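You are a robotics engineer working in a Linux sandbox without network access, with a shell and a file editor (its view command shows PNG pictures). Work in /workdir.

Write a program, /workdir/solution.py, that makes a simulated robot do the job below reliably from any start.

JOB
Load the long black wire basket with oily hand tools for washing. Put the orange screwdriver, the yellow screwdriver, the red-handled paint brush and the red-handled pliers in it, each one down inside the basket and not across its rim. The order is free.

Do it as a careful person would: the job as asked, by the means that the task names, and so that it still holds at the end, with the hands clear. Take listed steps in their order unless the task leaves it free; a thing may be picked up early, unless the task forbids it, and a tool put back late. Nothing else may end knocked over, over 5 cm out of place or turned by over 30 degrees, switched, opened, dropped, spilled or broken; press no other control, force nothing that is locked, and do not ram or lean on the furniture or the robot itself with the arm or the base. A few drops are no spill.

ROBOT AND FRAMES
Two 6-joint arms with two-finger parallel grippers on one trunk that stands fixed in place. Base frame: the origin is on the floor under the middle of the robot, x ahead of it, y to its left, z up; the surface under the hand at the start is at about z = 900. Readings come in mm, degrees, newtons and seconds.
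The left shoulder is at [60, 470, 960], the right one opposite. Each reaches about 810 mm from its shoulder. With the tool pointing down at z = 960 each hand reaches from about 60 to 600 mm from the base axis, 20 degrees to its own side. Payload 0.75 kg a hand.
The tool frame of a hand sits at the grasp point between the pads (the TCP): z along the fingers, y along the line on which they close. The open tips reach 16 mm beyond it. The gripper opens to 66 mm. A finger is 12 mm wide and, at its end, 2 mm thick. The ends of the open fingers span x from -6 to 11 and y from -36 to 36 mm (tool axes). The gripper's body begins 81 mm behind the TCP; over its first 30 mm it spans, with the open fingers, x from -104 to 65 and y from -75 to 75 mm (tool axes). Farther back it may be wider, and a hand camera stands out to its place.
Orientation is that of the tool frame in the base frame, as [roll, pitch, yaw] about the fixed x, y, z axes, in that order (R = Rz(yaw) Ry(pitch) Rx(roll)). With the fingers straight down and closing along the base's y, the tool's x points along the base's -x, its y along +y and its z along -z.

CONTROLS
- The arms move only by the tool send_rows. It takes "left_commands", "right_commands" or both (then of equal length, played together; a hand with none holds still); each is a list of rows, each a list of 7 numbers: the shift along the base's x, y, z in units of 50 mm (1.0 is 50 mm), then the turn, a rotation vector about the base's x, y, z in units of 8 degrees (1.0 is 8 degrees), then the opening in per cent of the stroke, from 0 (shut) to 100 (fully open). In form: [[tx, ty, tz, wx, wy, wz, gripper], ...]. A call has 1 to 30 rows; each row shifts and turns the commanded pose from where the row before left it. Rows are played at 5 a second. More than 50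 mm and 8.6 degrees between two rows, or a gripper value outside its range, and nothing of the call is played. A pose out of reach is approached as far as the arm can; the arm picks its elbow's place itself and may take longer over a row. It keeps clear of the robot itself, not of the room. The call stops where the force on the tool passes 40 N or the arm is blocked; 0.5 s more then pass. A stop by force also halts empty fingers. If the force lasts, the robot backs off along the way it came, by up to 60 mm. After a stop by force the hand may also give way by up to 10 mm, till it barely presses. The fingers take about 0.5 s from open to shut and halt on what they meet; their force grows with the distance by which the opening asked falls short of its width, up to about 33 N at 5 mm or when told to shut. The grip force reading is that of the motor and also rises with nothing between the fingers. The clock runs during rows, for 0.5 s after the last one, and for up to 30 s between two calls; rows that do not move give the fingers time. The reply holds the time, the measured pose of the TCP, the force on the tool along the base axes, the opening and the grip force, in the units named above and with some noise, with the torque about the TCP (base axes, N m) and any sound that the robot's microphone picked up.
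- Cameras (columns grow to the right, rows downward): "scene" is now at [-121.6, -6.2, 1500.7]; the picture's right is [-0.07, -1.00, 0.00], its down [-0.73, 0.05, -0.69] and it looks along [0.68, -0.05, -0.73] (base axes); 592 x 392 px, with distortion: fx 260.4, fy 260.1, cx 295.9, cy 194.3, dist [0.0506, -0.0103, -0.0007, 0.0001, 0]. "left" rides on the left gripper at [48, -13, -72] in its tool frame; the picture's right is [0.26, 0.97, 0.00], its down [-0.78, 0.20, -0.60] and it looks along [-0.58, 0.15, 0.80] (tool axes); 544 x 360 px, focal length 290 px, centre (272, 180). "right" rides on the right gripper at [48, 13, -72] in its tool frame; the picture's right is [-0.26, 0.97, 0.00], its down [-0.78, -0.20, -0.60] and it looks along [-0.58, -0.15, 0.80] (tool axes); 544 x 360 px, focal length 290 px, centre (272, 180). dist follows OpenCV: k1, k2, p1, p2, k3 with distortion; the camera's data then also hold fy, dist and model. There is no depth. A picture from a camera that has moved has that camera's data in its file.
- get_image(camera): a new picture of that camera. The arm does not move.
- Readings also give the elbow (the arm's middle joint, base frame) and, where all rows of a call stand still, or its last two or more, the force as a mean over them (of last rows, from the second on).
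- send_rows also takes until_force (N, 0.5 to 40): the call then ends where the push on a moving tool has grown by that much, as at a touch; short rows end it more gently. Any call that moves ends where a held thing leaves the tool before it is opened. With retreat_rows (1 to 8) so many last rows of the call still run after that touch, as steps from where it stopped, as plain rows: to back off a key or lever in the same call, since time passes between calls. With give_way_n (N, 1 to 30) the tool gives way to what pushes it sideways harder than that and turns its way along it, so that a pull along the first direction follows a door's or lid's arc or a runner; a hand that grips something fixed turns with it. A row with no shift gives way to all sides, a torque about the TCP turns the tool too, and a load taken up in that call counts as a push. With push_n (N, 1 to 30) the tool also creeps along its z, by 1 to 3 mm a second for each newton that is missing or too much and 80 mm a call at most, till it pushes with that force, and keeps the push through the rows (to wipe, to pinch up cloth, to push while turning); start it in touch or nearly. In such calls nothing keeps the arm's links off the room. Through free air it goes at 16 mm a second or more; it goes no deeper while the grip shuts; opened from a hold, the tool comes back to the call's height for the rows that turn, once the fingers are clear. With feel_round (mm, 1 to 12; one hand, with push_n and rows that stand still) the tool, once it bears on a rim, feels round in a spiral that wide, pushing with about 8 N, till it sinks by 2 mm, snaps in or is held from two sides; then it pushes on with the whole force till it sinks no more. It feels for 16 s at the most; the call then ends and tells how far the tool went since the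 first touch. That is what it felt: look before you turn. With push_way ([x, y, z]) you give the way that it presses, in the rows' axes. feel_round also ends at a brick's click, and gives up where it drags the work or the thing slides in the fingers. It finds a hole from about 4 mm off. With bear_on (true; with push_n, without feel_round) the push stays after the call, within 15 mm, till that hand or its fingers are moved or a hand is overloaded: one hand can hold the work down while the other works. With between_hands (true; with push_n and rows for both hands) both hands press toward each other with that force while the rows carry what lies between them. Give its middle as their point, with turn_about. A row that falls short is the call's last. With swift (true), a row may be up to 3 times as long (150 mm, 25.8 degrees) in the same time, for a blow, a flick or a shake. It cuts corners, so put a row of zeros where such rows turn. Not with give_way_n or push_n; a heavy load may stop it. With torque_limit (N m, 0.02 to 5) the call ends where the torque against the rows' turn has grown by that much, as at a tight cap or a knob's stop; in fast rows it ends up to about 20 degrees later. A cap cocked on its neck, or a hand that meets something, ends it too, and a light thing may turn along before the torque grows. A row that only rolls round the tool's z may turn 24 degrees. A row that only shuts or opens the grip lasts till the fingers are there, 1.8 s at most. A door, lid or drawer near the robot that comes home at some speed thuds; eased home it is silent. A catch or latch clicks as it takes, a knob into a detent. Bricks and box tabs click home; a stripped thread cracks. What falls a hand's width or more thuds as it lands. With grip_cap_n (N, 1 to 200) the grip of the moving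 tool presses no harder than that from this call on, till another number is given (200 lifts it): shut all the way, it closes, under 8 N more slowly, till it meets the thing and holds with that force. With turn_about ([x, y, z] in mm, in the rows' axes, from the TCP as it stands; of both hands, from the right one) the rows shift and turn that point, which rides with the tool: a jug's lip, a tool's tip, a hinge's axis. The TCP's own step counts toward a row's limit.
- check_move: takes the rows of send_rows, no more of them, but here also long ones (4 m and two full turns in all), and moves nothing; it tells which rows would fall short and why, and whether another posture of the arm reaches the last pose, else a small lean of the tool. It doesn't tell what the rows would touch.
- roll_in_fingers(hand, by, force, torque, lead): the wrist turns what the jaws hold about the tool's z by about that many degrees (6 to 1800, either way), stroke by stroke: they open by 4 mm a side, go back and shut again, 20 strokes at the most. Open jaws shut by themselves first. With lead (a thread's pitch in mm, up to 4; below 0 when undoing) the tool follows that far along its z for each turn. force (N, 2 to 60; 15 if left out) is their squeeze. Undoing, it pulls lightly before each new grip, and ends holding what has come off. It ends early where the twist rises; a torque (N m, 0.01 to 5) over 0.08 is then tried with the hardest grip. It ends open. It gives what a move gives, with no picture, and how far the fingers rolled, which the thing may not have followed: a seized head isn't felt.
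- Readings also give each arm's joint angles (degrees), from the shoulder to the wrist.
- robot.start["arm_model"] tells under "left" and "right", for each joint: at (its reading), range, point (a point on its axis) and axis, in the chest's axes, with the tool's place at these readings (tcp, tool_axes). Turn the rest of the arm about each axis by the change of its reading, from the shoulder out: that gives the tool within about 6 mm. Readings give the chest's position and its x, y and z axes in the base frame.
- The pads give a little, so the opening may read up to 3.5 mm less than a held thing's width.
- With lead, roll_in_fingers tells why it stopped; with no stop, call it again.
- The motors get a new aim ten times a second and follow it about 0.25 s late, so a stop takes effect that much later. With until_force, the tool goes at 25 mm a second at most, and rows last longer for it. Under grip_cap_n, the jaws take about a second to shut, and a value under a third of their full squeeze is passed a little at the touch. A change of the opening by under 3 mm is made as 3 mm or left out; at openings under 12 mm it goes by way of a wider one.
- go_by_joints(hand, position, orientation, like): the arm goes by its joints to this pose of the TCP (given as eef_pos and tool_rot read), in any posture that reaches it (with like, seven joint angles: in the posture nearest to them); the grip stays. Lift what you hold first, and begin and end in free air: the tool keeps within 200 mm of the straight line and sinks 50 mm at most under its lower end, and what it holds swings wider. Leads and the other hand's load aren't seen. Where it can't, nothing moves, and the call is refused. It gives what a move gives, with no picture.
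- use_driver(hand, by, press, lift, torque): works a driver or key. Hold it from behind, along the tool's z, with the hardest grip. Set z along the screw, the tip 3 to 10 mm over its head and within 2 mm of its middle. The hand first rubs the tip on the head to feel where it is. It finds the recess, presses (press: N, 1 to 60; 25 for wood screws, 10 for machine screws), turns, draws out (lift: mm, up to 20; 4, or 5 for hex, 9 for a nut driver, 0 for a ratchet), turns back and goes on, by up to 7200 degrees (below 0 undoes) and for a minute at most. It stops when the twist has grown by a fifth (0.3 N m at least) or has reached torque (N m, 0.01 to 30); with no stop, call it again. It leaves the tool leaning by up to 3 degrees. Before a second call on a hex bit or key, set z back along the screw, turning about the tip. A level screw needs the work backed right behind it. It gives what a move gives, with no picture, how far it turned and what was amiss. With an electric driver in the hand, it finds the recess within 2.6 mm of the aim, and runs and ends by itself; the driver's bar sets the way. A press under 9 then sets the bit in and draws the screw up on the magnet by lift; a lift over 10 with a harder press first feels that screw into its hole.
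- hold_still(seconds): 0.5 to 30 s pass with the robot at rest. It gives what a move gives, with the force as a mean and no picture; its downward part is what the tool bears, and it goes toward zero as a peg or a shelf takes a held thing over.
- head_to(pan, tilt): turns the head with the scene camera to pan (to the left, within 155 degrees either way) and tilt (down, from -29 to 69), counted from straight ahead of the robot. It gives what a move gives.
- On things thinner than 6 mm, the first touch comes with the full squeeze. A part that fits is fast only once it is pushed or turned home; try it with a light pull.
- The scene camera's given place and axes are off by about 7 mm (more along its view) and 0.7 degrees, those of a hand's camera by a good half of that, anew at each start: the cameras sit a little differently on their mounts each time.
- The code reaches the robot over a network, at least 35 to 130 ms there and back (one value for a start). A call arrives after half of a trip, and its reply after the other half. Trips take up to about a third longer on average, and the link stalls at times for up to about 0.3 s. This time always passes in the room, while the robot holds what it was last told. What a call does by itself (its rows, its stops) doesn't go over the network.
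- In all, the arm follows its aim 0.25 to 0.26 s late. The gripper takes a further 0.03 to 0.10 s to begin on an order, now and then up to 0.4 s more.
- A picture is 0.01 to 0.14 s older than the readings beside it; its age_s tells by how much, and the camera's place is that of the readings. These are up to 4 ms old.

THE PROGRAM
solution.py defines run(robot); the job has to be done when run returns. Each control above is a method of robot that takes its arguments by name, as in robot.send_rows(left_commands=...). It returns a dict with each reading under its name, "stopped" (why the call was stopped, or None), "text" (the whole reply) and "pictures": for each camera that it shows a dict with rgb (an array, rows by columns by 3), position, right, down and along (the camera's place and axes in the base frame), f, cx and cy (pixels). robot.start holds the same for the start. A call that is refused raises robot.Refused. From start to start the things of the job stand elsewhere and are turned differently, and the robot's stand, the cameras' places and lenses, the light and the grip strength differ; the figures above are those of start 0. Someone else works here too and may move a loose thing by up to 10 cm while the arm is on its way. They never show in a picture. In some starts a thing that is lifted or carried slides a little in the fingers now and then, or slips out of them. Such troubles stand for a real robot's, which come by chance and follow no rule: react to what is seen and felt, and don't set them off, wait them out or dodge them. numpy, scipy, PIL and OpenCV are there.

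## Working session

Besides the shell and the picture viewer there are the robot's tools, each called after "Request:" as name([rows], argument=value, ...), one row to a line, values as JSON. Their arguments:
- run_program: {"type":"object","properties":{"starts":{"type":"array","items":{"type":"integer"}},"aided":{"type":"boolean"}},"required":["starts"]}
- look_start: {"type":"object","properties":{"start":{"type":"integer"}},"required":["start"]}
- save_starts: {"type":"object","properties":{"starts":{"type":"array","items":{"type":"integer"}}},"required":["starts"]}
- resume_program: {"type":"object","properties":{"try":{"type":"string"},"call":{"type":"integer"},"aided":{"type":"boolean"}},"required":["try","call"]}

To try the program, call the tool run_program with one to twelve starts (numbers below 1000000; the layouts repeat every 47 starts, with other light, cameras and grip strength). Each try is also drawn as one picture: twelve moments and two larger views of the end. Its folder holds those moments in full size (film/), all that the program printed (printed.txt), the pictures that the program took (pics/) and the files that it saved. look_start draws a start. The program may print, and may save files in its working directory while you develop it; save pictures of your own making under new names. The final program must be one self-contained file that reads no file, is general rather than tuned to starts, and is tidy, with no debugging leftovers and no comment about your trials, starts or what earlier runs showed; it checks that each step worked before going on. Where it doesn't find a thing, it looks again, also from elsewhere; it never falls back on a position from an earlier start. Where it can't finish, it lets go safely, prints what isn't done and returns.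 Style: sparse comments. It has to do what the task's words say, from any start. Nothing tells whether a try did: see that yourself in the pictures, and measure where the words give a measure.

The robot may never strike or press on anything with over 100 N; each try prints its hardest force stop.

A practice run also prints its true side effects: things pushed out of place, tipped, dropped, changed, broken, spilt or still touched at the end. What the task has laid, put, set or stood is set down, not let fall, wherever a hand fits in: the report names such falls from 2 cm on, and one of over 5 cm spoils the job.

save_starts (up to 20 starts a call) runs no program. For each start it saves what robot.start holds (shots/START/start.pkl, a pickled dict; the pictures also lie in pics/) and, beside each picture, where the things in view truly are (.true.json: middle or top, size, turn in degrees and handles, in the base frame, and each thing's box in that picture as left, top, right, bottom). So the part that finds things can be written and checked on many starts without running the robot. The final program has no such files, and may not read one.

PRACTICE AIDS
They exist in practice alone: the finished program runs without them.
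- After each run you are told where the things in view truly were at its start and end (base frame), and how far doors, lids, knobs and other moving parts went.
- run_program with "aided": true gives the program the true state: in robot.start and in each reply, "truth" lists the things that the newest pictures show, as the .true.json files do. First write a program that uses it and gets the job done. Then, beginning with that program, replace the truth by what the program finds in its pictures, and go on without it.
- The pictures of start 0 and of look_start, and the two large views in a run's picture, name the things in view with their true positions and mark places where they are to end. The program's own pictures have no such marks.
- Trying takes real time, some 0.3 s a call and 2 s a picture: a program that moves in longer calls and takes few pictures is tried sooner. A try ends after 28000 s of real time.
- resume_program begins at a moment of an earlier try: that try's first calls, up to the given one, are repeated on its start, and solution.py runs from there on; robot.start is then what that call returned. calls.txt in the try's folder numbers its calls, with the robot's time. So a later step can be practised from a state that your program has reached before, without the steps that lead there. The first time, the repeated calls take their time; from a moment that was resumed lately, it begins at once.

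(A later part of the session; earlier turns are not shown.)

View /workdir/runs/058_start46/film.png

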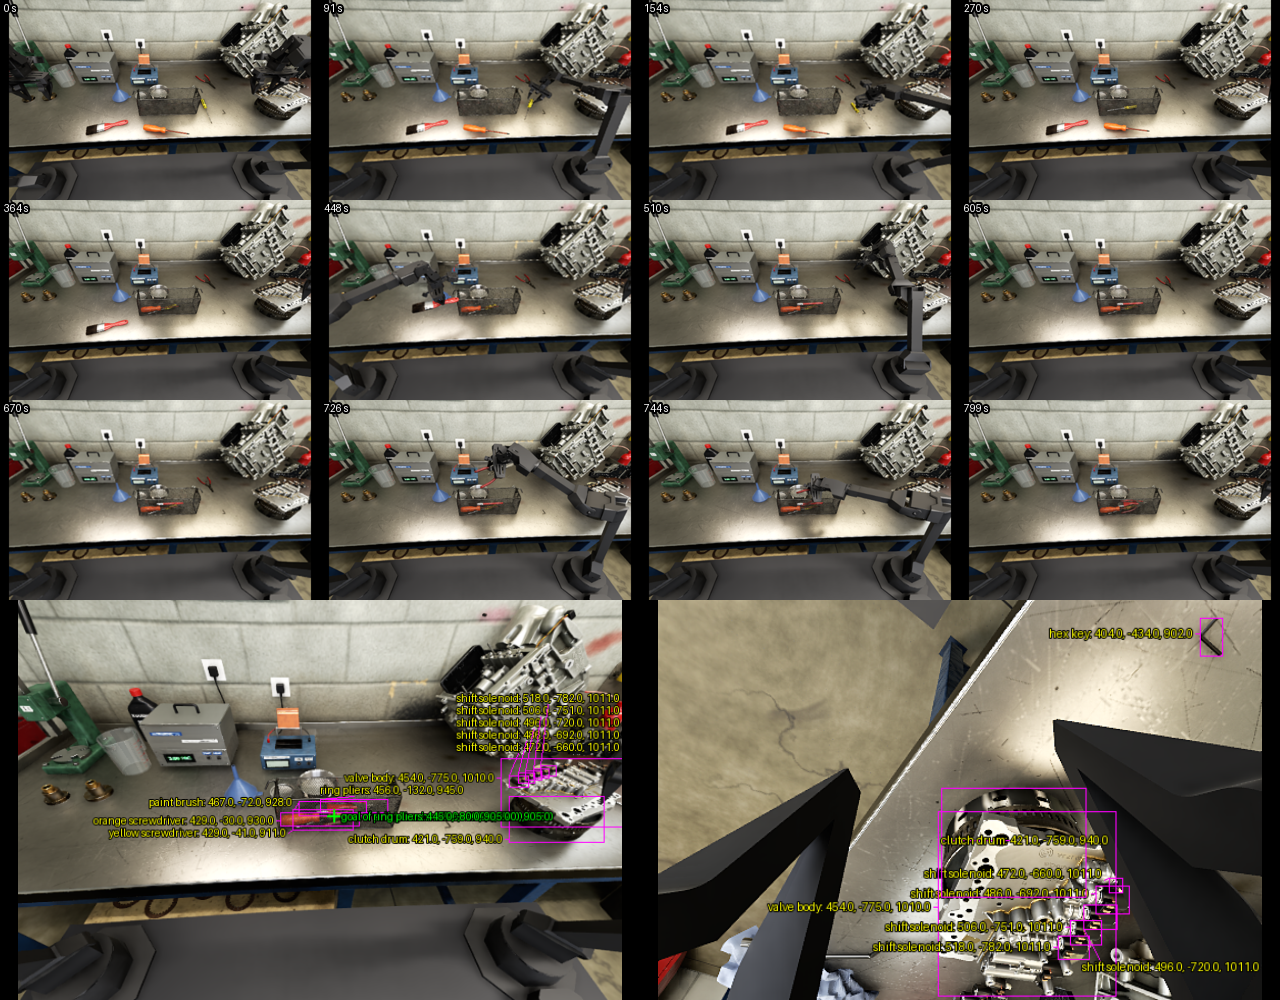

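View /workdir/runs/058_start41/film.png

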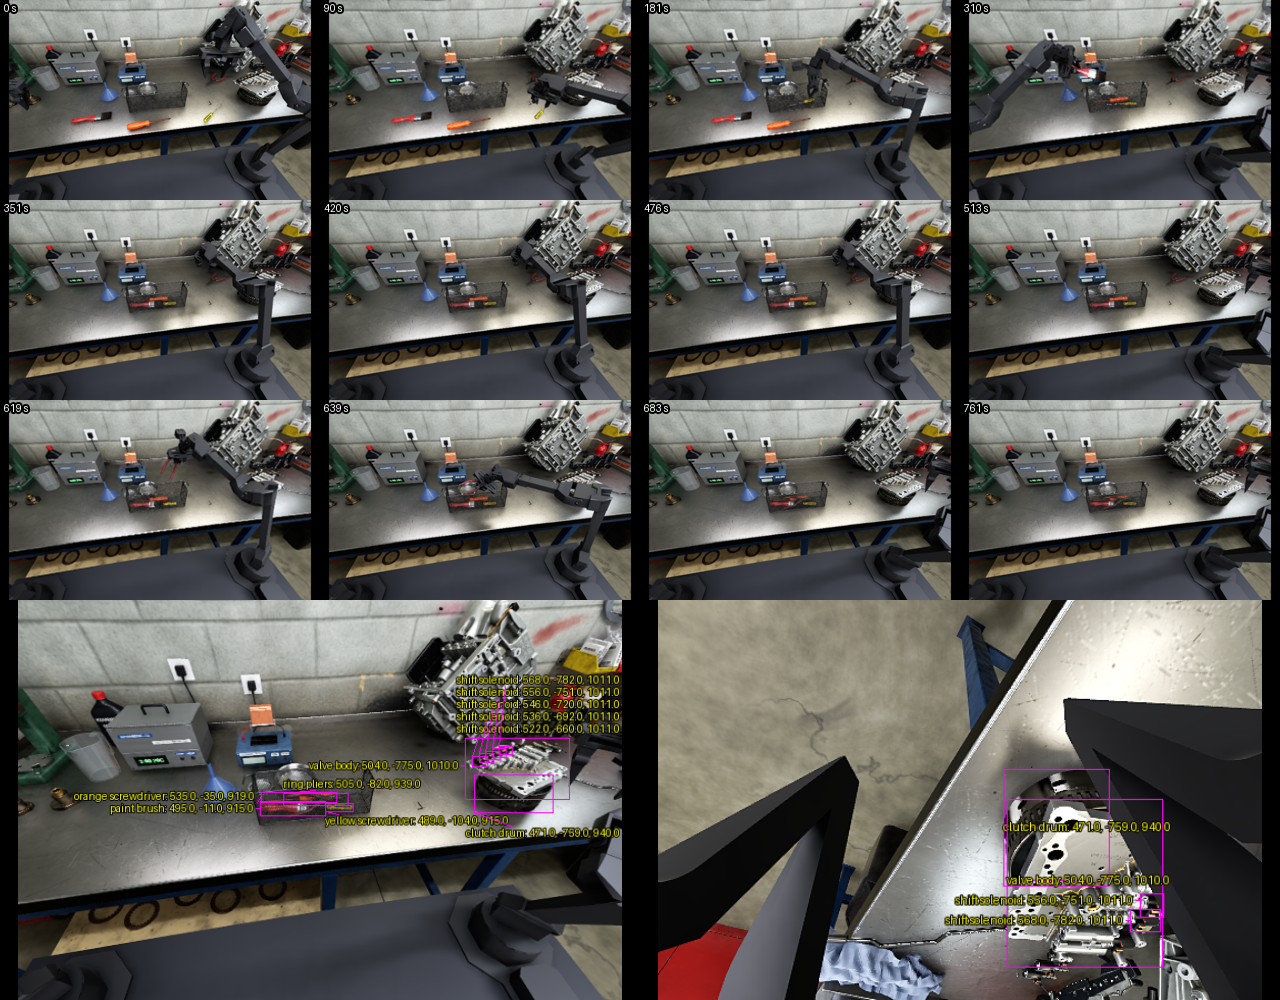

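```bash
cd /workdir && wc -l src/*.py && cat src/70_job.py
```

```text
   73 src/10_base.py
  222 src/20_arm.py
  118 src/30_view.py
  297 src/40_tools.py
  229 src/50_basket.py
  239 src/60_plan.py
  446 src/70_job.py
 1624 total


# ---------------------------------------------------------------- the job

AREA = np.array([215, -720]), np.array([850, 600])
SAG = np.array([0, 0, -4., 0, 0, 0])
HAND_ERROR = np.array([7, 8, 5, 3.5, 3.5, 4.5])  # how far a hand may be from where it reads: shift and turn
ATTEMPTS = 7


class Job:
    def __init__(self, robot):
        self.robot = robot
        self.arms = {hand: Arm(robot, hand) for hand in SIDE}
        self.cameras = {hand: HandCamera(arm) for hand, arm in self.arms.items()}
        self.clutter = Clutter()
        self.basket = self.scene = self.detail = self.contents = None
        self.offset = np.zeros(3)  # of places in the scene picture from the same places as the hands find them
        self.errors = {}  # of each hand over the basket: shift and turn from where it reads to where it is
        self.leeway = dict.fromkeys(SIDE, 5.5)  # by which each hand's camera may misjudge the height of a tool
        self.mirages = []  # leads from the scene picture where a hand's camera found nothing
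        self.stock = {}  # area of each tool's colour inside the basket when that tool was lifted
        self.lifted, self.released, self.leaning, self.inside = set(), set(), set(), set()

    def prepare(self):
        """Finds the basket, has the hands' cameras confirm it, and maps what else stands on the bench."""
        for head in (None, (0, 52), (20, 47), (-20, 47), (0, 45)):
            self.park()
            if head:
                self.robot.head_to(pan=head[0], tilt=head[1])
            self.basket, self.offset = None, np.zeros(3)
            view = self.survey()
            if self.basket.score > .4:
                self.shift_scene(self.basket.centre * UP)
                for hand in sorted(SIDE, key=lambda hand: -SIDE[hand] * self.basket.centre[1]):
                    self.inspect([hand])
                    self.share_offset()
            if self.errors:
                break
        else:
            raise Trouble('the basket was not found')
        view = view.shifted(-self.offset)
        known = [self.basket.corners(10)] + [s.points(tool) for tool in TOOLS if (s := self.on_bench(view, tool))]
        for picture in (view, *(camera.first for camera in self.cameras.values())):
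            self.clutter.carve(picture, known)

    def park(self, but=None):
        for hand, arm in self.arms.items():
            if hand != but:
                arm.back_out()
                arm.park()

    # Looking

    def survey(self):
        """Takes a scene picture and updates the basket's place."""
        view = View(self.robot.get_image(camera='scene')['pictures']['scene']).shifted(-self.offset)
        for arm in self.arms.values():
            for part in arm.parts():
                view.cover(view.free, part, 0)
        detail = cv2.GaussianBlur(view.light, (0, 0), .8) - cv2.GaussianBlur(view.light, (0, 0), 2.5)
        if self.basket is None or likeness(view, detail, self.detail, self.basket) < .8:
            self.basket = find_basket(view, self.basket)
        self.detail = np.where(view.free > .5, detail, 0 if self.detail is None else self.detail)
        return view

    def look_at(self, points, hands=SIDE):
        options = [(*plan_look(self.cameras[hand], points, self.basket), hand) for hand in hands]
        _, pose, hand = max(options, key=lambda option: option[0])
        if pose is None:
            raise Trouble('no hand can get a view')
        self.park(but=hand)
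        self.arms[hand].set_opening(66)
        self.arms[hand].swing(*pose)
        return hand, self.cameras[hand].look()

    def inspect(self, hands=SIDE, focus=None):
        """Looks down into the basket. A hand's first look shows its own error, later ones how the basket has shifted."""
        basket = self.basket
        focus = basket.grid(FLOOR + 15, 3, 9, -15) if focus is None else focus
        hand, view = self.look_at(np.vstack([focus, basket.grid(RIM, 2, 9)]), hands)
        doubt = 1 if self.errors else 2
        error = self.errors.get(hand, SAG)
        fix, wires = fit_to_basket(view, basket, error, HAND_ERROR * [doubt, doubt, 1, 1, 1, 1], 16 + 16 * doubt)
        if (wires[:4] > 30).sum() >= 3:
            change = .6 * (fix - self.errors.setdefault(hand, fix))
            self.basket = replace(basket, centre=basket.centre - change[:3] * [1, 1, 0], yaw=basket.yaw - change[5])
            error = fix - change * [1, 1, 0, 0, 0, 1]
        view = view.shifted(error[:3], error[3:], view.hand[0])
        floor = self.basket.grid(FLOOR + 20, 40, 130, 6)
        cell = 4 * (HALF_WIDTH + 6) * (HALF_LENGTH + 6) / len(floor)
        self.contents = {tool: cell * view.sample(view.paint(tool, floor.mean(0)), floor).sum() for tool in TOOLS}
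        return view

    def shows_inside(self, tool):
        """Whether some of the tool's colour is seen in the basket, if need be along one of its walls."""
        for wall in self.basket.grid(FLOOR + 15, 2, 18, -4).reshape(2, -1, 3):
            if self.contents[tool] <= .15 * tool.area:
                self.inspect(focus=wall)
        return self.contents[tool] > .15 * tool.area

    def share_offset(self):
        """Takes the error that the hands have in common as the scene camera's."""
        if self.errors:
            common = np.mean(list(self.errors.values()), 0) * [1, 1, 0, 0, 0, 0]
            self.errors = {hand: error - common for hand, error in self.errors.items()}
            self.shift_scene(common[:3])

    def shift_scene(self, offset):
        self.offset = self.offset + offset
        self.basket = replace(self.basket, centre=self.basket.centre - offset)

    def on_bench(self, view, tool, low=AREA[0], high=AREA[1]):
        """The tool as it lies outside the basket, unless the other tool of its colour fits that place better."""
        view = view.without(self.basket.corners(-4))
        odds = lambda kind, s: s.score - .15 * (kind in self.lifted)
        for _ in range(4):
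            seen = find_tool(view, tool, self.basket, low, high)
            if seen is None or seen.match < .2 or seen.score < .15:
                return None
            middle = seen.middle(tool)[:2]
            if view.hand is None and any(length(middle - place) < 30 for kind, place in self.mirages if kind is tool):
                view = view.without(seen.points(tool), 7)
                continue
            rivals = [(other, find_tool(view, other, self.basket, middle - 130, middle + 130))
                      for other in TOOLS if other is not tool and other.hues == tool.hues]
            better = [(other, s) for other, s in rivals
                      if s and odds(other, s) > odds(tool, seen) and length(s.middle(other)[:2] - middle) < 75]
            if not better:
                return seen
            view = view.without(better[0][1].points(better[0][0]), 7)
        return None

    def or_standing(self, view, tool, lying, near, margin):
        """The lying sighting, unless a screwdriver that has been dropped fits better standing on its butt."""
        if tool in self.lifted & SCREWDRIVERS:
            seen = find_standing(view, tool, near)
            if seen.match > .5 and seen.seen > .3 and (lying is None or seen.score > lying.score - lying.fill + margin):
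                return seen
        return lying

    def on_rim(self, view, tool):
        """The tool as it lies across the rim, if both a hand's picture and the scene picture show it at that height."""
        middle, reach = self.basket.centre[:2], np.array([HALF_WIDTH + 90, HALF_LENGTH + 60])
        seen = find_tool(view, tool, self.basket, middle - reach, middle + reach, level=RIM + 3)
        if seen and seen.match > .6 and seen.seen > .3 and seen.fill > .3:
            again = find_tool(self.scene, tool, self.basket, seen.point[:2] - 30, seen.point[:2] + 30,
                              seen.yaw + np.arange(-12, 13, 6), RIM + 3)
            if again and again.clear and length(again.point - seen.point) < 40:
                return seen
        return None

    def search(self, tool):
        """Looks over the bench with the hands' cameras."""
        x, y, _ = self.basket.centre
        for middle in np.array([[x + 130, y], [x - 130, y], [x - 80, y - 330], [x + 130, y - 400], [x - 30, y + 350]]):
            patch = [[*(middle + d), BENCH] for d in itertools.product((-70, 0, 70), range(-180, 181, 60))]
            _, view = self.look_at(np.array(patch))
            seen = self.on_bench(view, tool, np.maximum(middle - 260, AREA[0]), middle + 260)
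            if seen and seen.clear and seen.score > .4:
                return seen
        return None

    def sight(self, hold, lead, reach, yaws=range(0, 360, 6)):
        view = self.cameras[hold.hand].look()
        low, high = lead.point[:2] - reach, lead.point[:2] + reach
        forms = (BRUSH, BRUSH_ON_EDGE) if hold.tool == BRUSH else hold.tool.forms(hold.grip)
        seen = best_of(find_tool(view, form, self.basket, low, high, yaws, lead.level, lead) for form in forms)
        seen = self.or_standing(view, hold.tool, seen, lead.point, -.05 if lead.upright else .2)
        if seen and seen.upright and lead.upright:
            seen.axes = lead.axes
        return seen if seen and seen.clear and seen.point[0] > bench_edge(self.scene) - 25 else None

    # Taking a tool

    def approach(self, tool, lead, failed):
        """Brings a hand over the tool, and plans anew as long as things turn out to lie elsewhere."""
        for _ in range(5):
            basket = self.basket
            if lead.upright:
                lead = facing_a_hand(tool, lead, basket, self.clutter)
            hold = plan_pick(BRUSH_ON_EDGE if lead.edgewise else tool, lead, basket, self.clutter, failed)
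            if hold is None:
                raise Trouble('it is out of reach')
            arm = self.arms[hold.hand]
            self.park(but=hold.hand)
            arm.set_opening(66)
            arm.swing(*hold.above(lead, 165))
            self.survey()
            seen = self.sight(hold, lead, 170)
            if seen is None:
                failed.append(hold)
                self.mirages.append((tool, lead.middle(tool)[:2]))
                raise Trouble('it was not seen from above')
            offset = seen.middle(tool) - lead.middle(tool)
            alike = seen.edgewise == lead.edgewise and length(turn_between(seen.axes, lead.axes)) < 22
            if alike and length(offset) < 35 and self.basket is basket:
                return hold, seen
            lead = replace(seen, point=seen.point - offset * (length(offset) < 35))
        raise Trouble('it was seen in a new place each time')

    def follow_down(self, hold, last, slack):
        """Sights the tool again; a shift along the line of sight alone is the picture's doubt about its height."""
        arm = self.arms[hold.hand]
        seen = self.sight(hold, last, 30, last.yaw + np.arange(-12, 13, 4))
        if seen and seen.edgewise == last.edgewise:
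            was, now = (hold.pose(s)[0] - arm.p - arm.R @ self.cameras[hold.hand].place for s in (last, seen))
            if min(length(now - was), length(now * was[2] / now[2] - was)) < slack:
                return seen
        raise Trouble('it is no longer under the hand')

    def grasp(self, hold, seen):
        arm = self.arms[hold.hand]
        arm.set_opening(hold.width + hold.tool.slack)
        for height, slack in ((85, 32), (45, 18), (22, 14)):
            arm.way_out = hold.above(seen, 165)
            arm.move(*hold.above(seen, height), step=20 if height > 50 else 10, within=1.5)
            seen = self.follow_down(hold, seen, slack)
        if seen.level > BENCH or seen.upright:
            arm.move(*hold.pose(seen), step=6, within=1.)
        else:
            p, R = hold.above(seen, 12)
            arm.move(p, R, step=6, within=1.)
            arm.way_out = hold.lifted((p, R), 150)
            arm.touch_down(p, R, R[:, 2], p[2] - 12)
            if all(arm.p[2] - hold.pose(s)[0][2] > self.leeway[hold.hand] for s in (seen, self.follow_down(hold, seen, 22))):
                self.leeway[hold.hand] += 3
                raise Trouble('a finger has not come down to the bench')
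            if abs(hold.axes[2, 1]) > .05:
                arm.set_opening(hold.width + RELEASE)
                arm.touch_down(arm.p, R, R[:, 2], arm.p[2] - 6 * abs(hold.axes[2, 1]))
            elif hold.tool.height > 15:
                arm.move(*hold.lifted(arm.pose, 4))
        start = arm.pose
        arm.set_opening(0)
        arm.set_opening(0)
        if abs(arm.opening - hold.width + 1) > 8:
            raise Trouble(f'the fingers shut to {arm.opening:.0f} mm')
        arm.load, hold.width = hold.load(), max(hold.width, arm.opening + 1)
        self.lifted.add(hold.tool)
        self.released.discard(hold.tool)
        arm.glide(plan_lift(hold, start, self.basket, self.clutter, bench_edge(self.scene)))
        arm.way_out = None
        return seen

    def check_hold(self, hold):
        """A picture with the held tool blanked out, and the hold as it is now."""
        arm, forms = self.arms[hold.hand], hold.tool.forms(hold.grip)
        view = self.cameras[hold.hand].look(empty=False)
        p, R = view.hand
        axes = R @ hold.axes.T
        seen = best_of(find_in_hand(view, form, (p - axes @ hold.place, axes), hold.grip[2]) for form in forms)
        now = replace(hold, place=(p - seen.point) @ seen.axes, axes=seen.axes.T @ R)
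        if not arm.holding or seen.match < (.33 if now.like(hold) else .6):
            raise arm.adrift('it is not in the fingers as it was taken')
        for shell in itertools.chain(*(form.shells for form in forms)):
            view.cover(view.free, seen.point + shell @ seen.axes.T, 0, 5)
        if now.like(hold):
            return view, hold
        arm.load = now.load()
        return view, now

    # Putting it down

    def descend(self, hold, drop):
        """Lowers the tool into the basket; tells whether basket and hold have stayed as they were, and gives the hold."""
        arm, basket = self.arms[hold.hand], self.basket
        (top, R), (bottom, _) = drop.hover, drop.release
        aim = lambda share: (top + (bottom - top) * share - fix[:3], rotation(-fix[3:]) @ R)
        fix = prior = self.errors.get(hold.hand, SAG) * [1, 1, 1, 0, 0, 1]
        for share in (0, .45, 1):
            self.survey()
            view, now = self.check_hold(hold)
            if now is not hold or self.basket is not basket:
                return False, now
            found, wires = fit_to_basket(view, basket, prior, HAND_ERROR * .7, 16)
            if wires[:2].min() > 40 and length(found[:3] - prior[:3]) < 15:
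                fix = found
            arm.way_out = aim(0)
            arm.move(*aim(share), step=12, within=1.5)
        self.survey()
        return self.basket is basket, hold

    def put_in(self, hold):
        arm = self.arms[hold.hand]
        _, hold = self.check_hold(hold)
        blocked = False
        for _ in range(5):
            drop = plan_drop(hold, self.basket)
            if drop is None or drop.cost > 380:
                raise Trouble('the basket is out of reach with this hold')
            arm.swing(*drop.hover)
            try:
                there, hold = self.descend(hold, drop)
            except Blocked:
                if blocked:
                    raise
                there, blocked = False, True
            if there:
                return self.release(hold)
            arm.back_out()
        raise Trouble('it could not be brought into the basket')

    def release(self, hold):
        """Lets go and draws back; shutting the fingers then shows whether the tool has stayed on one of them."""
        arm = self.arms[hold.hand]
        low, high = arm.pose, arm.way_out
        self.released.add(hold.tool)
        arm.let_go(hold.width + RELEASE)
        for wider in (2, 3):
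            arm.move(*high, step=15)
            arm.set_opening(0)
            arm.set_opening(0)
            if arm.opening < 3.5:
                break
            arm.move(*low, step=12)
            arm.let_go(hold.width + wider * RELEASE)
        arm.back_out()
        arm.let_go(66)

    def tip_in(self, tool, earlier):
        """Strokes along the rim with shut fingers as long as the tool is seen leaning out over it."""
        for strokes in range(4):
            self.park()
            y = leaning_out(self.survey(), earlier, self.basket)
            if y is None:
                return self.leaning.discard(tool)
            self.leaning.add(tool)
            stroke = strokes < 3 and plan_stroke(self.basket, y)
            if not stroke:
                raise Trouble('it leans out over the rim')
            hand, ends, R = stroke
            arm, error = self.arms[hand], self.errors.get(hand, SAG)[:3]
            arm.set_opening(0)
            arm.swing(*within_reach(hand, ends[0] + 80 * UP, R))
            for p in ends:
                arm.move(p - error, R, step=10, within=3.)

    def relay(self, hold, origin):
        """A place on the bench where the held tool is easier to take."""
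        others = [s.points(tool) for tool in TOOLS
                  if tool not in self.inside | {hold.tool} and (s := self.on_bench(self.scene, tool))]
        bare = self.scene.without(self.basket.corners(20), 3)
        for shell in hold.tool.shells:
            bare.cover(bare.free, origin.point + shell @ origin.axes.T, 0, 5)
        origin = Sighting(np.r_[origin.point[:2], BENCH + hold.tool.height], rot_z(origin.yaw))
        return plan_relay(hold, origin, self.basket, self.clutter, others + [litter(bare)], bench_edge(self.scene))

    def set_down(self, hold, spot):
        """Lays the held tool on the bench; with a weak hold it stays just over the bench on the way."""
        arm = self.arms[hold.hand]
        arm.back_out()
        flat = hold.pose(spot)
        p, R = hold.lifted(flat, max(5, BENCH + 20 - arm.lowest(*flat)))
        above = hold.lifted(flat, max(170, p[2] - flat[0][2]))
        if hold.firm and not (length(arm.p - above[0]) < 40 and length(turn_between(arm.R, R)) < 15):
            arm.swing(*above)
        arm.way_out = above
        arm.move(p, R, step=12, within=2.)
        arm.touch_down(p, R, flat[0] - p, flat[0][2])
        arm.let_go(hold.width + hold.tool.slack)

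    # The whole of it

    def locate(self, tool):
        """Where the tool lies; None if it is down in the basket."""
        self.park()
        self.scene = self.survey()
        lead = self.on_bench(self.scene, tool)
        lead = lead and self.or_standing(self.scene.without(self.basket.corners(-4)), tool, lead, lead.middle(tool), .05)
        if lead is None or (tool in self.lifted and not (lead.plain or lead.upright)):
            across = self.on_rim(self.inspect(), tool)
            if across:
                return across
            if tool in self.lifted and self.contents[tool] > 1.1 * self.stock[tool] + .15 * tool.area:
                return None
        lead = lead or self.search(tool)
        if lead is None and not (tool in self.released and self.shows_inside(tool)):
            self.mirages.clear()
            raise Lost('it was not found')
        return lead

    def carry(self, tool, lead, failed):
        earlier = self.scene.without(self.basket.corners(4)).without(lead.points(tool), 7)
        hold, seen = self.approach(tool, lead, failed)
        arm = self.arms[hold.hand]
        try:
            seen = self.grasp(hold, seen)
            if hold.firm:
                self.put_in(hold)
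            else:
                self.set_down(hold, self.relay(hold, seen))
        except Trouble as trouble:
            failed.append(hold)
            if arm.holding and hold.firm:
                straight_back = isinstance(trouble, Adrift) and not seen.upright and self.basket.clearance(seen.points(tool)) > 0
                self.set_down(hold, seen if straight_back else self.relay(hold, seen))
            raise
        finally:
            if arm.grip == 0:
                arm.let_go(max(arm.opening, hold.width) + RELEASE)
        if tool in self.released:
            self.tip_in(tool, earlier)

    def load(self, tool):
        self.stock[tool] = self.contents[tool]
        failed, misses = [], 0
        for attempt in range(ATTEMPTS + 1):
            try:
                lead = self.locate(tool)
                if lead is None:
                    self.inside.add(tool)
                    return
                if attempt < ATTEMPTS:
                    self.carry(tool, lead, failed)
            except Trouble as error:
                print(f'{tool.name}: {error}')
                misses += isinstance(error, Lost)
                if misses == 2:
                    return

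    def review(self):
        """Strikes off any tool that is seen outside the basket or across its rim after all."""
        above = self.inspect()
        self.park()
        self.scene = self.survey()
        for tool in TOOLS:
            seen = self.on_bench(self.scene, tool)
            if (seen and seen.plain) or self.on_rim(above, tool):
                self.inside.discard(tool)


def run(robot):
    job = Job(robot)
    try:
        job.prepare()
        for _ in range(2):
            left = [tool for tool in TOOLS if tool not in job.inside]
            for tool in left:
                job.load(tool)
            if left:
                job.review()
    except (Trouble, robot.Refused) as trouble:
        print(f'Stopped: {trouble}')
    missing = [tool.name for tool in TOOLS if tool not in job.inside - job.leaning]
    print('Not down in the basket: ' + ', '.join(missing) if missing else 'All four tools are in the basket.')
```

```bash
cd /workdir && cat src/60_plan.py
```

```text
# ---------------------------------------------------------------- planning

RELEASE = 9.  # how much wider than the handle the fingers open to let it go


@dataclass
class Hold:
    """A way to hold a tool: the hand's place and axes in the tool's frame."""
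    hand: str
    tool: Tool
    grip: tuple
    place: np.ndarray
    axes: np.ndarray
    width: float
    effort: float
    firm: bool  # if not, it only serves to shift the tool on the bench

    def pose(self, sighting):
        axes = rot_z(sighting.yaw) @ rot_y(-90 * sighting.upright)
        return sighting.point + axes @ self.place, axes @ self.axes

    def above(self, sighting, height):
        """The hand's pose so much above the grip: drawn back along its fingers and, higher up, to where its camera sees more."""
        p, R = self.pose(sighting)
        way = R[:, 2] * height / min(R[2, 2], -.72) + R[:, 0] * [1, 1, 0] * 50 * ramp(height, 60, 165)
        return within_reach(self.hand, p + way, R, 598 if height < 20 else 590)

    def lifted(self, pose, height):
        """The pose raised as nearly straight up as the pads allow."""
        p, R = pose
        way = UP - R[:, 1] * R[2, 1]
        return within_reach(self.hand, p + way * height / way[2], R, 592)

    def load(self):
        return (self.tool.balls - self.place) @ self.axes

    def like(self, other):
        shift, turn = length(self.place - other.place), length(turn_between(self.axes, other.axes))
        return self.hand == other.hand and shift < 11 and turn < 14


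@dataclass
class Drop:
    cost: float
    hover: tuple
    release: tuple


def holds(hand, tool):
    leans = [*np.linspace(-1, 1, 5) * tool.lean] + [lean for lean in (-28, -16, 16, 28) if abs(lean) > tool.lean + 4]
    for (rank, grip), flip, tilt, lean in itertools.product(enumerate(tool.grips), (0, 180), range(-33, 45, 11), leans):
        x, y, way, width, firm = grip
        axes = rot_z(way + flip) @ rot_x(lean) @ rot_y(-tilt) @ DOWN
        width *= 1 + .4 * abs(axes[2, 1])
        if abs(lean) > tool.lean and (width + RELEASE) * abs(axes[2, 1]) > 1.3 * tool.height:  # the upper finger would pass over it
            continue
        lowest = (hand_points(width + tool.slack) @ axes[2]).min()
        aim = np.array([x, y, 0]) - 2.5 * axes[:, 0]
        place = aim + axes[:, 2] * (-tool.height - lowest - aim[2]) / axes[2, 2]
        firm = firm and abs(lean) <= tool.lean and tilt < 40
        effort = 70 * (rank + abs(lean / tool.lean) ** 1.3) if firm else 320 + 2 * abs(lean) + 10 * rank
        effort += (tilt / 9) ** 2 + 3 * max(0, tilt - 22)
        yield Hold(hand, tool, grip, place, axes, width, effort, firm)


def pick_cost(hold, sighting, basket, clutter):
    p, R = hold.pose(sighting)
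    if R[2, 2] > -.45 or not reachable(hold.hand, p, R, 597):
        return np.inf
    on_the_way = hold.above(sighting, 45), hold.above(sighting, 165), hold.lifted((p, R), 120)
    if not all(reachable(hold.hand, *pose, 597) for pose in on_the_way):
        return np.inf
    out_of_view = (sighting.middle(hold.tool) - hold.above(sighting, 165)[0]) @ R[:, 0]
    cost = hold.effort + max(0, stretch(hold.hand, p, R) - 560) ** 2 / 20 + 2 * np.clip(out_of_view, 0, 50)
    down, up = [hold.above(sighting, h) for h in (0, 30, 60, 90, 120)], [hold.lifted((p, R), h) for h in (60, 90, 120)]
    body, load = (np.vstack([p + points @ R.T for p, R in path])
                  for points, path in ((hand_points(hold.width + hold.tool.slack), down + up), (hold.load(), up)))
    crowding = ramp(clutter.clearance(np.vstack([body, load])), 45, 0) ** 2
    gap = basket.clearance(body)
    return cost + 100 * crowding.max() + 4 * crowding.sum() + max(0, 22 - gap) ** 2 / 2 + 40 * max(0, 8 - gap)


def facing_a_hand(tool, standing, basket, clutter):
    """A standing screwdriver is the same all round; its top side is taken to be the one that a hand gets at best."""
    square = [hold for hand in SIDE for hold in holds(hand, tool) if abs(hold.axes[2, 1]) < .05]
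    ways = [replace(standing, axes=rot_z(yaw) @ rot_y(-90)) for yaw in range(0, 360, 15)]
    return min(ways, key=lambda way: min(pick_cost(hold, way, basket, clutter) for hold in square))


def ground(points, side, end, top=0.):
    """Height of the basket under points given in its own frame, with margins to its walls."""
    x, y = np.abs(points[..., 0]), np.abs(points[..., 1])
    inside = (x < HALF_WIDTH - 2.5 - side) & (y < HALF_LENGTH - 2.5 - end)
    hook = (x < 28) & (y > HALF_LENGTH - 2.5 - end)
    return np.where(inside, FLOOR + 20, np.where(hook, RIM + 20, RIM + 10) + top)


def plan_drop(hold, basket):
    """The best way to bring the tool low into the basket with the hand clear of its rim, or None."""
    tool, hand = hold.tool, hold.hand
    body = hold.place + hand_points(hold.width + RELEASE) @ hold.axes.T
    slants = np.array([[0, SIDE[hand] * s, 1] for s in (0, .6, 1.2)])
    heights = np.arange(0, 121, 20.)
    found = []
    for heading, pitch, roll in itertools.product((90, -90), range(-40, 41, 10), range(-60, 61, 10)):
        A = rot_z(heading) @ rot_y(pitch) @ rot_x(roll)
        R = basket.axes @ A @ hold.axes
        balls = tool.balls @ A.T
        low, high = (balls - tool.radii[:, None]).min(0), (balls + tool.radii[:, None]).max(0)
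        margin = HALF_WIDTH - 2.5 - (high[0] - low[0]) / 2
        if margin < 4 or R[2, 2] > -.45 or not reachable(hand, *within_reach(hand, basket.centre + RIM * UP, R)):
            continue
        xs = np.unique(np.array([0, np.sign(R[0, 2]) * max(0, margin - 20)])) - (low[0] + high[0]) / 2
        ys = np.linspace(-HALF_LENGTH + 30 - low[1], HALF_LENGTH - 30 - high[1], 4)
        spots, ways = (np.array(a) for a in zip(*itertools.product([(x, y, 0) for x in xs for y in ys], slants)))
        path = spots[:, None, None] + (ways[:, None] * heights[:, None])[:, :, None]
        hand_at, tool_at = path + body @ A.T, path + balls
        heap = FLOOR + 20 + 27 * np.abs(ways[:, 1, None, None]) * (tool not in SCREWDRIVERS)  # a slanting way in could shove those
        under_tool = np.maximum(ground(tool_at, 0, 22), ground(tool_at, 0, 4, droop(balls - A @ hold.place, 16)))
        under_tool = np.maximum(under_tool, heap) + tool.radii
        z = np.maximum((ground(hand_at, 4, 14) - hand_at[..., 2]).max((1, 2)), (under_tool - tool_at[..., 2]).max((1, 2)))
        rise = np.maximum(TRAVEL - z - min(low[2], (body @ A[2]).min()), 10)
        release = basket.centre + (spots + z[:, None] * UP + A @ hold.place) @ basket.axes.T
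        hover = release + rise[:, None] * ways @ basket.axes.T
        strain = np.maximum(stretch(hand, release, R), stretch(hand, hover, R))
        by_wall = np.where(np.abs(spots[:, :1] + balls[:, 0]) > 27, balls[:, 2] + tool.radii, -999).max(1)
        foot = balls[:, 2].argmin()
        fallen = spots[:, 1:2] + balls[foot, 1] + np.sign(A[1, 0]) * (tool.balls[:, 0] - tool.balls[foot, 0])
        overrun = np.abs(fallen).max(1) - HALF_LENGTH + 15
        fall = z + tool.balance * A[2, 0] - FLOOR + .7 * (z + low[2] - FLOOR)
        _, along, up = tool.balance * A[:, 0] - balls[foot]
        steep = max(0, bearing((abs(along), up)) - 45)  # with its weight over its foot it may stay standing
        snag = 2 * np.maximum(overrun, 0) + 2 * np.maximum(0, z + by_wall - RIM + 15) + .5 * max(0, 18 - margin) ** 2 + 6 * steep
        cost = fall + snag + np.maximum(0, strain - 560) ** 2 / 25 + 20 * (1 + R[2, 2]) + 4 * np.abs(ways[:, 1])
        found += [Drop(cost[i], (hover[i], R), (release[i], R)) for i in np.flatnonzero((strain < 588) & (z + low[2] < RIM - 25))]
    found.sort(key=lambda drop: drop.cost)
    return next((drop for drop in found if reachable(hand, *drop.hover) and reachable(hand, *drop.release)), None)


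def plan_lift(hold, start, basket, clutter, edge):
    """Poses that raise the tool and, as far as there is room, bring it in from the bench's edge."""
    (foot, R), poses, nudge = start, [], np.array([4, 0, 0])
    points = np.vstack([hand_points(hold.width), hold.load()]) @ R.T
    for height in (4, 10, 18, 28, 40, 55, 73, 93, 115, 137, 159):
        for _ in range(min(height // 12, 6)):
            p, _ = hold.lifted((foot + nudge, R), height)
            room = min(basket.clearance(p + points), clutter.clearance(p + points).min())
            if p[0] > edge + 125 or room < 24 or not reachable(hold.hand, p, R, 597):
                break
            foot = foot + nudge
        poses.append(hold.lifted((foot, R), height))
    return poses if hold.firm else poses[:3]


def plan_stroke(basket, y):
    """A hand and the ends of its stroke over the far rim that tips over what leans out at y; or None."""
    options = []
    for hand, way, heading, tilt, roll in itertools.product(SIDE, (-1, 1), range(-60, 61, 15), (35, 45, 49), range(0, 360, 15)):
        R = rot_z(basket.yaw + heading) @ rot_y(-tilt) @ DOWN @ rot_z(roll)
        ends = [basket.centre + basket.axes @ [HALF_WIDTH + 26, y + way * d, RIM + 12] - 16 * R[:, 2] for d in (-45, 110)]
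        if ends[0][2] + (hand_points(0) @ R[2]).min() > RIM + 8 and all(reachable(hand, p, R, 598) for p in ends):
            options.append((max(0, way * y + 130 - HALF_LENGTH) + abs(heading) / 2 - tilt, hand, ends, R))
    return min(options, key=lambda option: option[0])[1:] if options else None


def plan_pick(tool, sighting, basket, clutter, failed=()):
    mistrust = lambda hold: sum(60 * hold.like(other) + 30 * (hold.grip == other.grip) for other in failed)
    options = [(pick_cost(hold, sighting, basket, clutter) + mistrust(hold), hold) for hand in SIDE for hold in holds(hand, tool)]
    options.sort(key=lambda option: option[0])
    best, chosen = np.inf, None
    for cost, hold in options[:24]:
        if cost + 100 < best:
            drop = hold.firm and plan_drop(hold, basket)
            total = cost + (min(drop.cost, 400) if drop else 400 if hold.firm else 150)
            if total < best:
                best, chosen = total, hold
    return chosen


def plan_relay(hold, origin, basket, clutter, others, edge):
    """A free place on the bench for the held tool, from which it can be taken well into the basket."""
    tool, taken = hold.tool, KDTree(np.vstack([basket.corners(heights=[RIM]), *others]))

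    def awkwardness(spot):
        points = spot.points(tool)
        local = basket.local(points)
        hidden = (local[:, 0] > 0) & (np.abs(local[:, 1]) < HALF_LENGTH + 90)
        gap = taken.query(points)[0].min()
        cramped = np.maximum(0, [30 - basket.clearance(points), 45 - gap, edge + 50 - points[:, 0].min()])
        return 150 * hidden.mean() + 12 * cramped.sum() + max(0, 90 - gap)

    def shifted(far, way, turn):
        return Sighting(origin.point + far * rot_z(way)[:, 0], rot_z(origin.yaw + turn))

    if hold.firm:
        ranges, turns, shares = range(0, 401, 50), range(0, 360, 30), [1]
    else:
        ranges, turns, shares = (40, 75, 110), (-30, 0, 30), (.35, .7, 1)
    options = []
    for far, way, turn in itertools.product(ranges, range(0, 360, 20), turns):
        path = [shifted(far * share, way, turn * share) for share in shares]
        if (far or not way) and reachable(hold.hand, *hold.pose(path[-1])):
            options.append((.15 * far + sum(map(awkwardness, path)), path))
    takers = [(taker, drop.cost) for hand in SIDE for taker in holds(hand, tool)
              if taker.effort < 7 and (drop := plan_drop(taker, basket))]
    best, chosen = np.inf, origin
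    for cost, path in sorted(options, key=lambda option: option[0]):
        if takers and cost + min(drop for _, drop in takers) < best:
            cost += min(pick_cost(taker, path[-1], basket, clutter) + drop for taker, drop in takers)
            if cost < best:
                cost += .5 * max(pick_cost(hold, spot, basket, clutter) for spot in path)
                best, chosen = min((best, chosen), (cost, path[-1]), key=lambda option: option[0])
    return chosen


def plan_look(camera, points, basket):
    """Share of the points that the hand's camera can see at best, and the pose for it."""
    hand, view = camera.arm.hand, camera.first
    free = cv2.erode(view.free, np.ones((41, 41)), borderValue=0)
    middle = points.mean(0) * [1, 1, 0]
    heading = bearing(middle - shoulder(hand))
    spots = middle + np.array(list(itertools.product(range(-150, 31, 30), range(-240, 241, 40), TRAVEL + np.array([30, 70, 110]))))
    found = []
    for tilt, roll in itertools.product((0, 15, 30, 45), range(-150, 151, 20)):
        R = rot_z(heading) @ rot_y(-tilt) @ DOWN @ rot_z(roll)
        places = spots[(stretch(hand, spots, R) < 580) & (spots[:, 2] + (hand_points(66) @ R[2]).min() > TRAVEL)]
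        if len(places):
            rays = points - (places + R @ camera.place)[:, None]
            c = rays @ R @ camera.axes
            seen = lookup(free, c[..., :2] / np.maximum(c[..., 2:], 1) * view.f + view.centre)
            for z in (970, RIM):
                passing = points + rays * (np.maximum(z - points[:, 2], 0) / rays[..., 2])[..., None]
                seen *= basket.encloses(passing) == basket.encloses(points)
            found += zip(seen.mean(1) - np.linalg.norm(rays, axis=2).mean(1) / 2000, places, itertools.repeat(R))
    found.sort(key=lambda option: -option[0])
    return next(((share, (p, R)) for share, p, R in found if reachable(hand, p, R)), (-1, None))
```

```bash
cd /workdir && ls runs/058_start41/pics | grep png | tr '\n' ' ' && cat dev/seq.py && grep -n "get_image" runs/058_start41/calls.txt | cut -c1-110 | sed -n 60,140p
```

```text
000_left.png 000_right.png 000_scene.png 004_scene.png 008_right.png 015_left.png 019_scene.png 025_scene.png 026_right.png 030_right.png 033_right.png 038_scene.png 042_scene.png 043_right.png 050_right.png 052_right.png 054_right.png 067_right.png 076_right.png 080_scene.png 081_right.png 084_scene.png 085_right.png 090_scene.png 091_right.png 096_scene.png 108_scene.png 109_scene.png 114_right.png 118_scene.png 123_scene.png 124_right.png 130_right.png 136_right.png 141_right.png 156_right.png 161_right.png 165_scene.png 166_right.png 171_scene.png 172_right.png 177_scene.png 178_right.png 181_scene.png 192_scene.png 193_scene.png 197_right.png 201_scene.png 204_scene.png 205_left.png 211_left.png 216_left.png 220_left.png 233_left.png 237_left.png 240_scene.png 241_left.png 246_scene.png 247_left.png 251_scene.png 252_left.png 257_scene.png 269_scene.png 270_scene.png 273_scene.png 274_right.png 276_scene.png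 279_scene.png 280_right.png 284_scene.png 285_right.png 288_scene.png 291_scene.png 292_right.png 296_scene.png 297_right.png 300_scene.png 303_scene.png 304_right.png 308_scene.png 309_right.png 312_scene.png 315_scene.png 316_right.png 320_scene.png 321_right.png 324_scene.png 327_scene.png 328_right.png 332_scene.png 333_right.png 336_scene.png 337_scene.png 340_scene.png 341_left.png 343_scene.png 347_right.png 354_left.png 360_right.png 363_right.png 368_right.png 371_scene.png 372_right.png 378_right.png 381_right.png 386_right.png 396_right.png 400_right.png 404_scene.png 405_right.png 410_scene.png 411_right.png 414_scene.png 415_right.png 420_scene.png 431_scene.png 432_scene.png 435_right.png 438_right.png 441_scene.png 442_scene.png 446_right.png 449_right.png 453_right.png 456_right.png 461_right.png 466_left.png 472_right.png 476_scene.png import sys,glob,cv2,numpy as np
sys.path.insert(0,'/workdir/dev'); from data import sheet
d,a,b=sys.argv[1],int(sys.argv[2]),int(sys.argv[3]); n=int(sys.argv[4]) if len(sys.argv)>4 else 4
ims=[]
for f in sorted(glob.glob(f'/workdir/runs/{d}/pics/*.png')):
    name=f.split('/')[-1][:-4]; k=int(name.split('_')[0])
    if a<=k<=b:
        im=cv2.imread(f)
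        if 'scene' in name: im=im[100:300,140:442]
        im=cv2.resize(im,(480,318),interpolation=cv2.INTER_CUBIC); cv2.putText(im,name,(4,310),0,.7,(0,255,255),2); ims.append(im)
sheet(ims,n)
241:241 343.1 s get_image
242:242 343.3 s get_image
245:245 351.2 s get_image
246:246 351.4 s get_image
248:248 357.7 s get_image
251:251 365.5 s get_image
252:252 365.6 s get_image
256:256 376.0 s get_image
257:257 376.1 s get_image
260:260 385.0 s get_image
263:263 392.8 s get_image
264:264 392.9 s get_image
268:268 403.3 s get_image
269:269 403.5 s get_image
272:272 412.2 s get_image
275:275 420.3 s get_image
276:276 420.5 s get_image
280:280 430.8 s get_image
281:281 430.9 s get_image
284:284 439.8 s get_image
287:287 448.0 s get_image
288:288 448.2 s get_image
292:292 458.6 s get_image
293:293 458.9 s get_image
296:296 468.2 s get_image
299:299 476.5 s get_image
300:300 476.7 s get_image
304:304 487.1 s get_image
305:305 487.2 s get_image
308:308 495.8 s get_image
309:309 496.6 s get_image
312:312 506.6 s get_image
313:313 506.7 s get_image
315:315 512.5 s get_image
319:319 523.5 s get_image
325:325 542.4 s get_image
331:331 563.0 s get_image
334:334 567.4 s get_image
338:338 576.3 s get_image
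341:341 583.0 s get_image
342:342 583.2 s get_image
348:348 589.5 s get_image
351:351 592.3 s get_image
356:356 596.6 s get_image
366:366 604.5 s get_image
370:370 610.0 s get_image
373:373 622.0 s get_image
374:374 622.1 s get_image
379:379 628.2 s get_image
380:380 628.4 s get_image
383:383 632.9 s get_image
384:384 633.0 s get_image
389:389 639.3 s get_image
400:400 657.8 s get_image
401:401 658.0 s get_image
404:404 666.2 s get_image
407:407 670.4 s get_image
410:410 678.7 s get_image
411:411 682.5 s get_image
415:415 691.8 s get_image
418:418 695.8 s get_image
422:422 706.9 s get_image
425:425 711.3 s get_image
429:429 720.2 s get_image
434:434 735.5 s get_image
440:440 752.4 s get_image
443:443 760.5 s get_image
```

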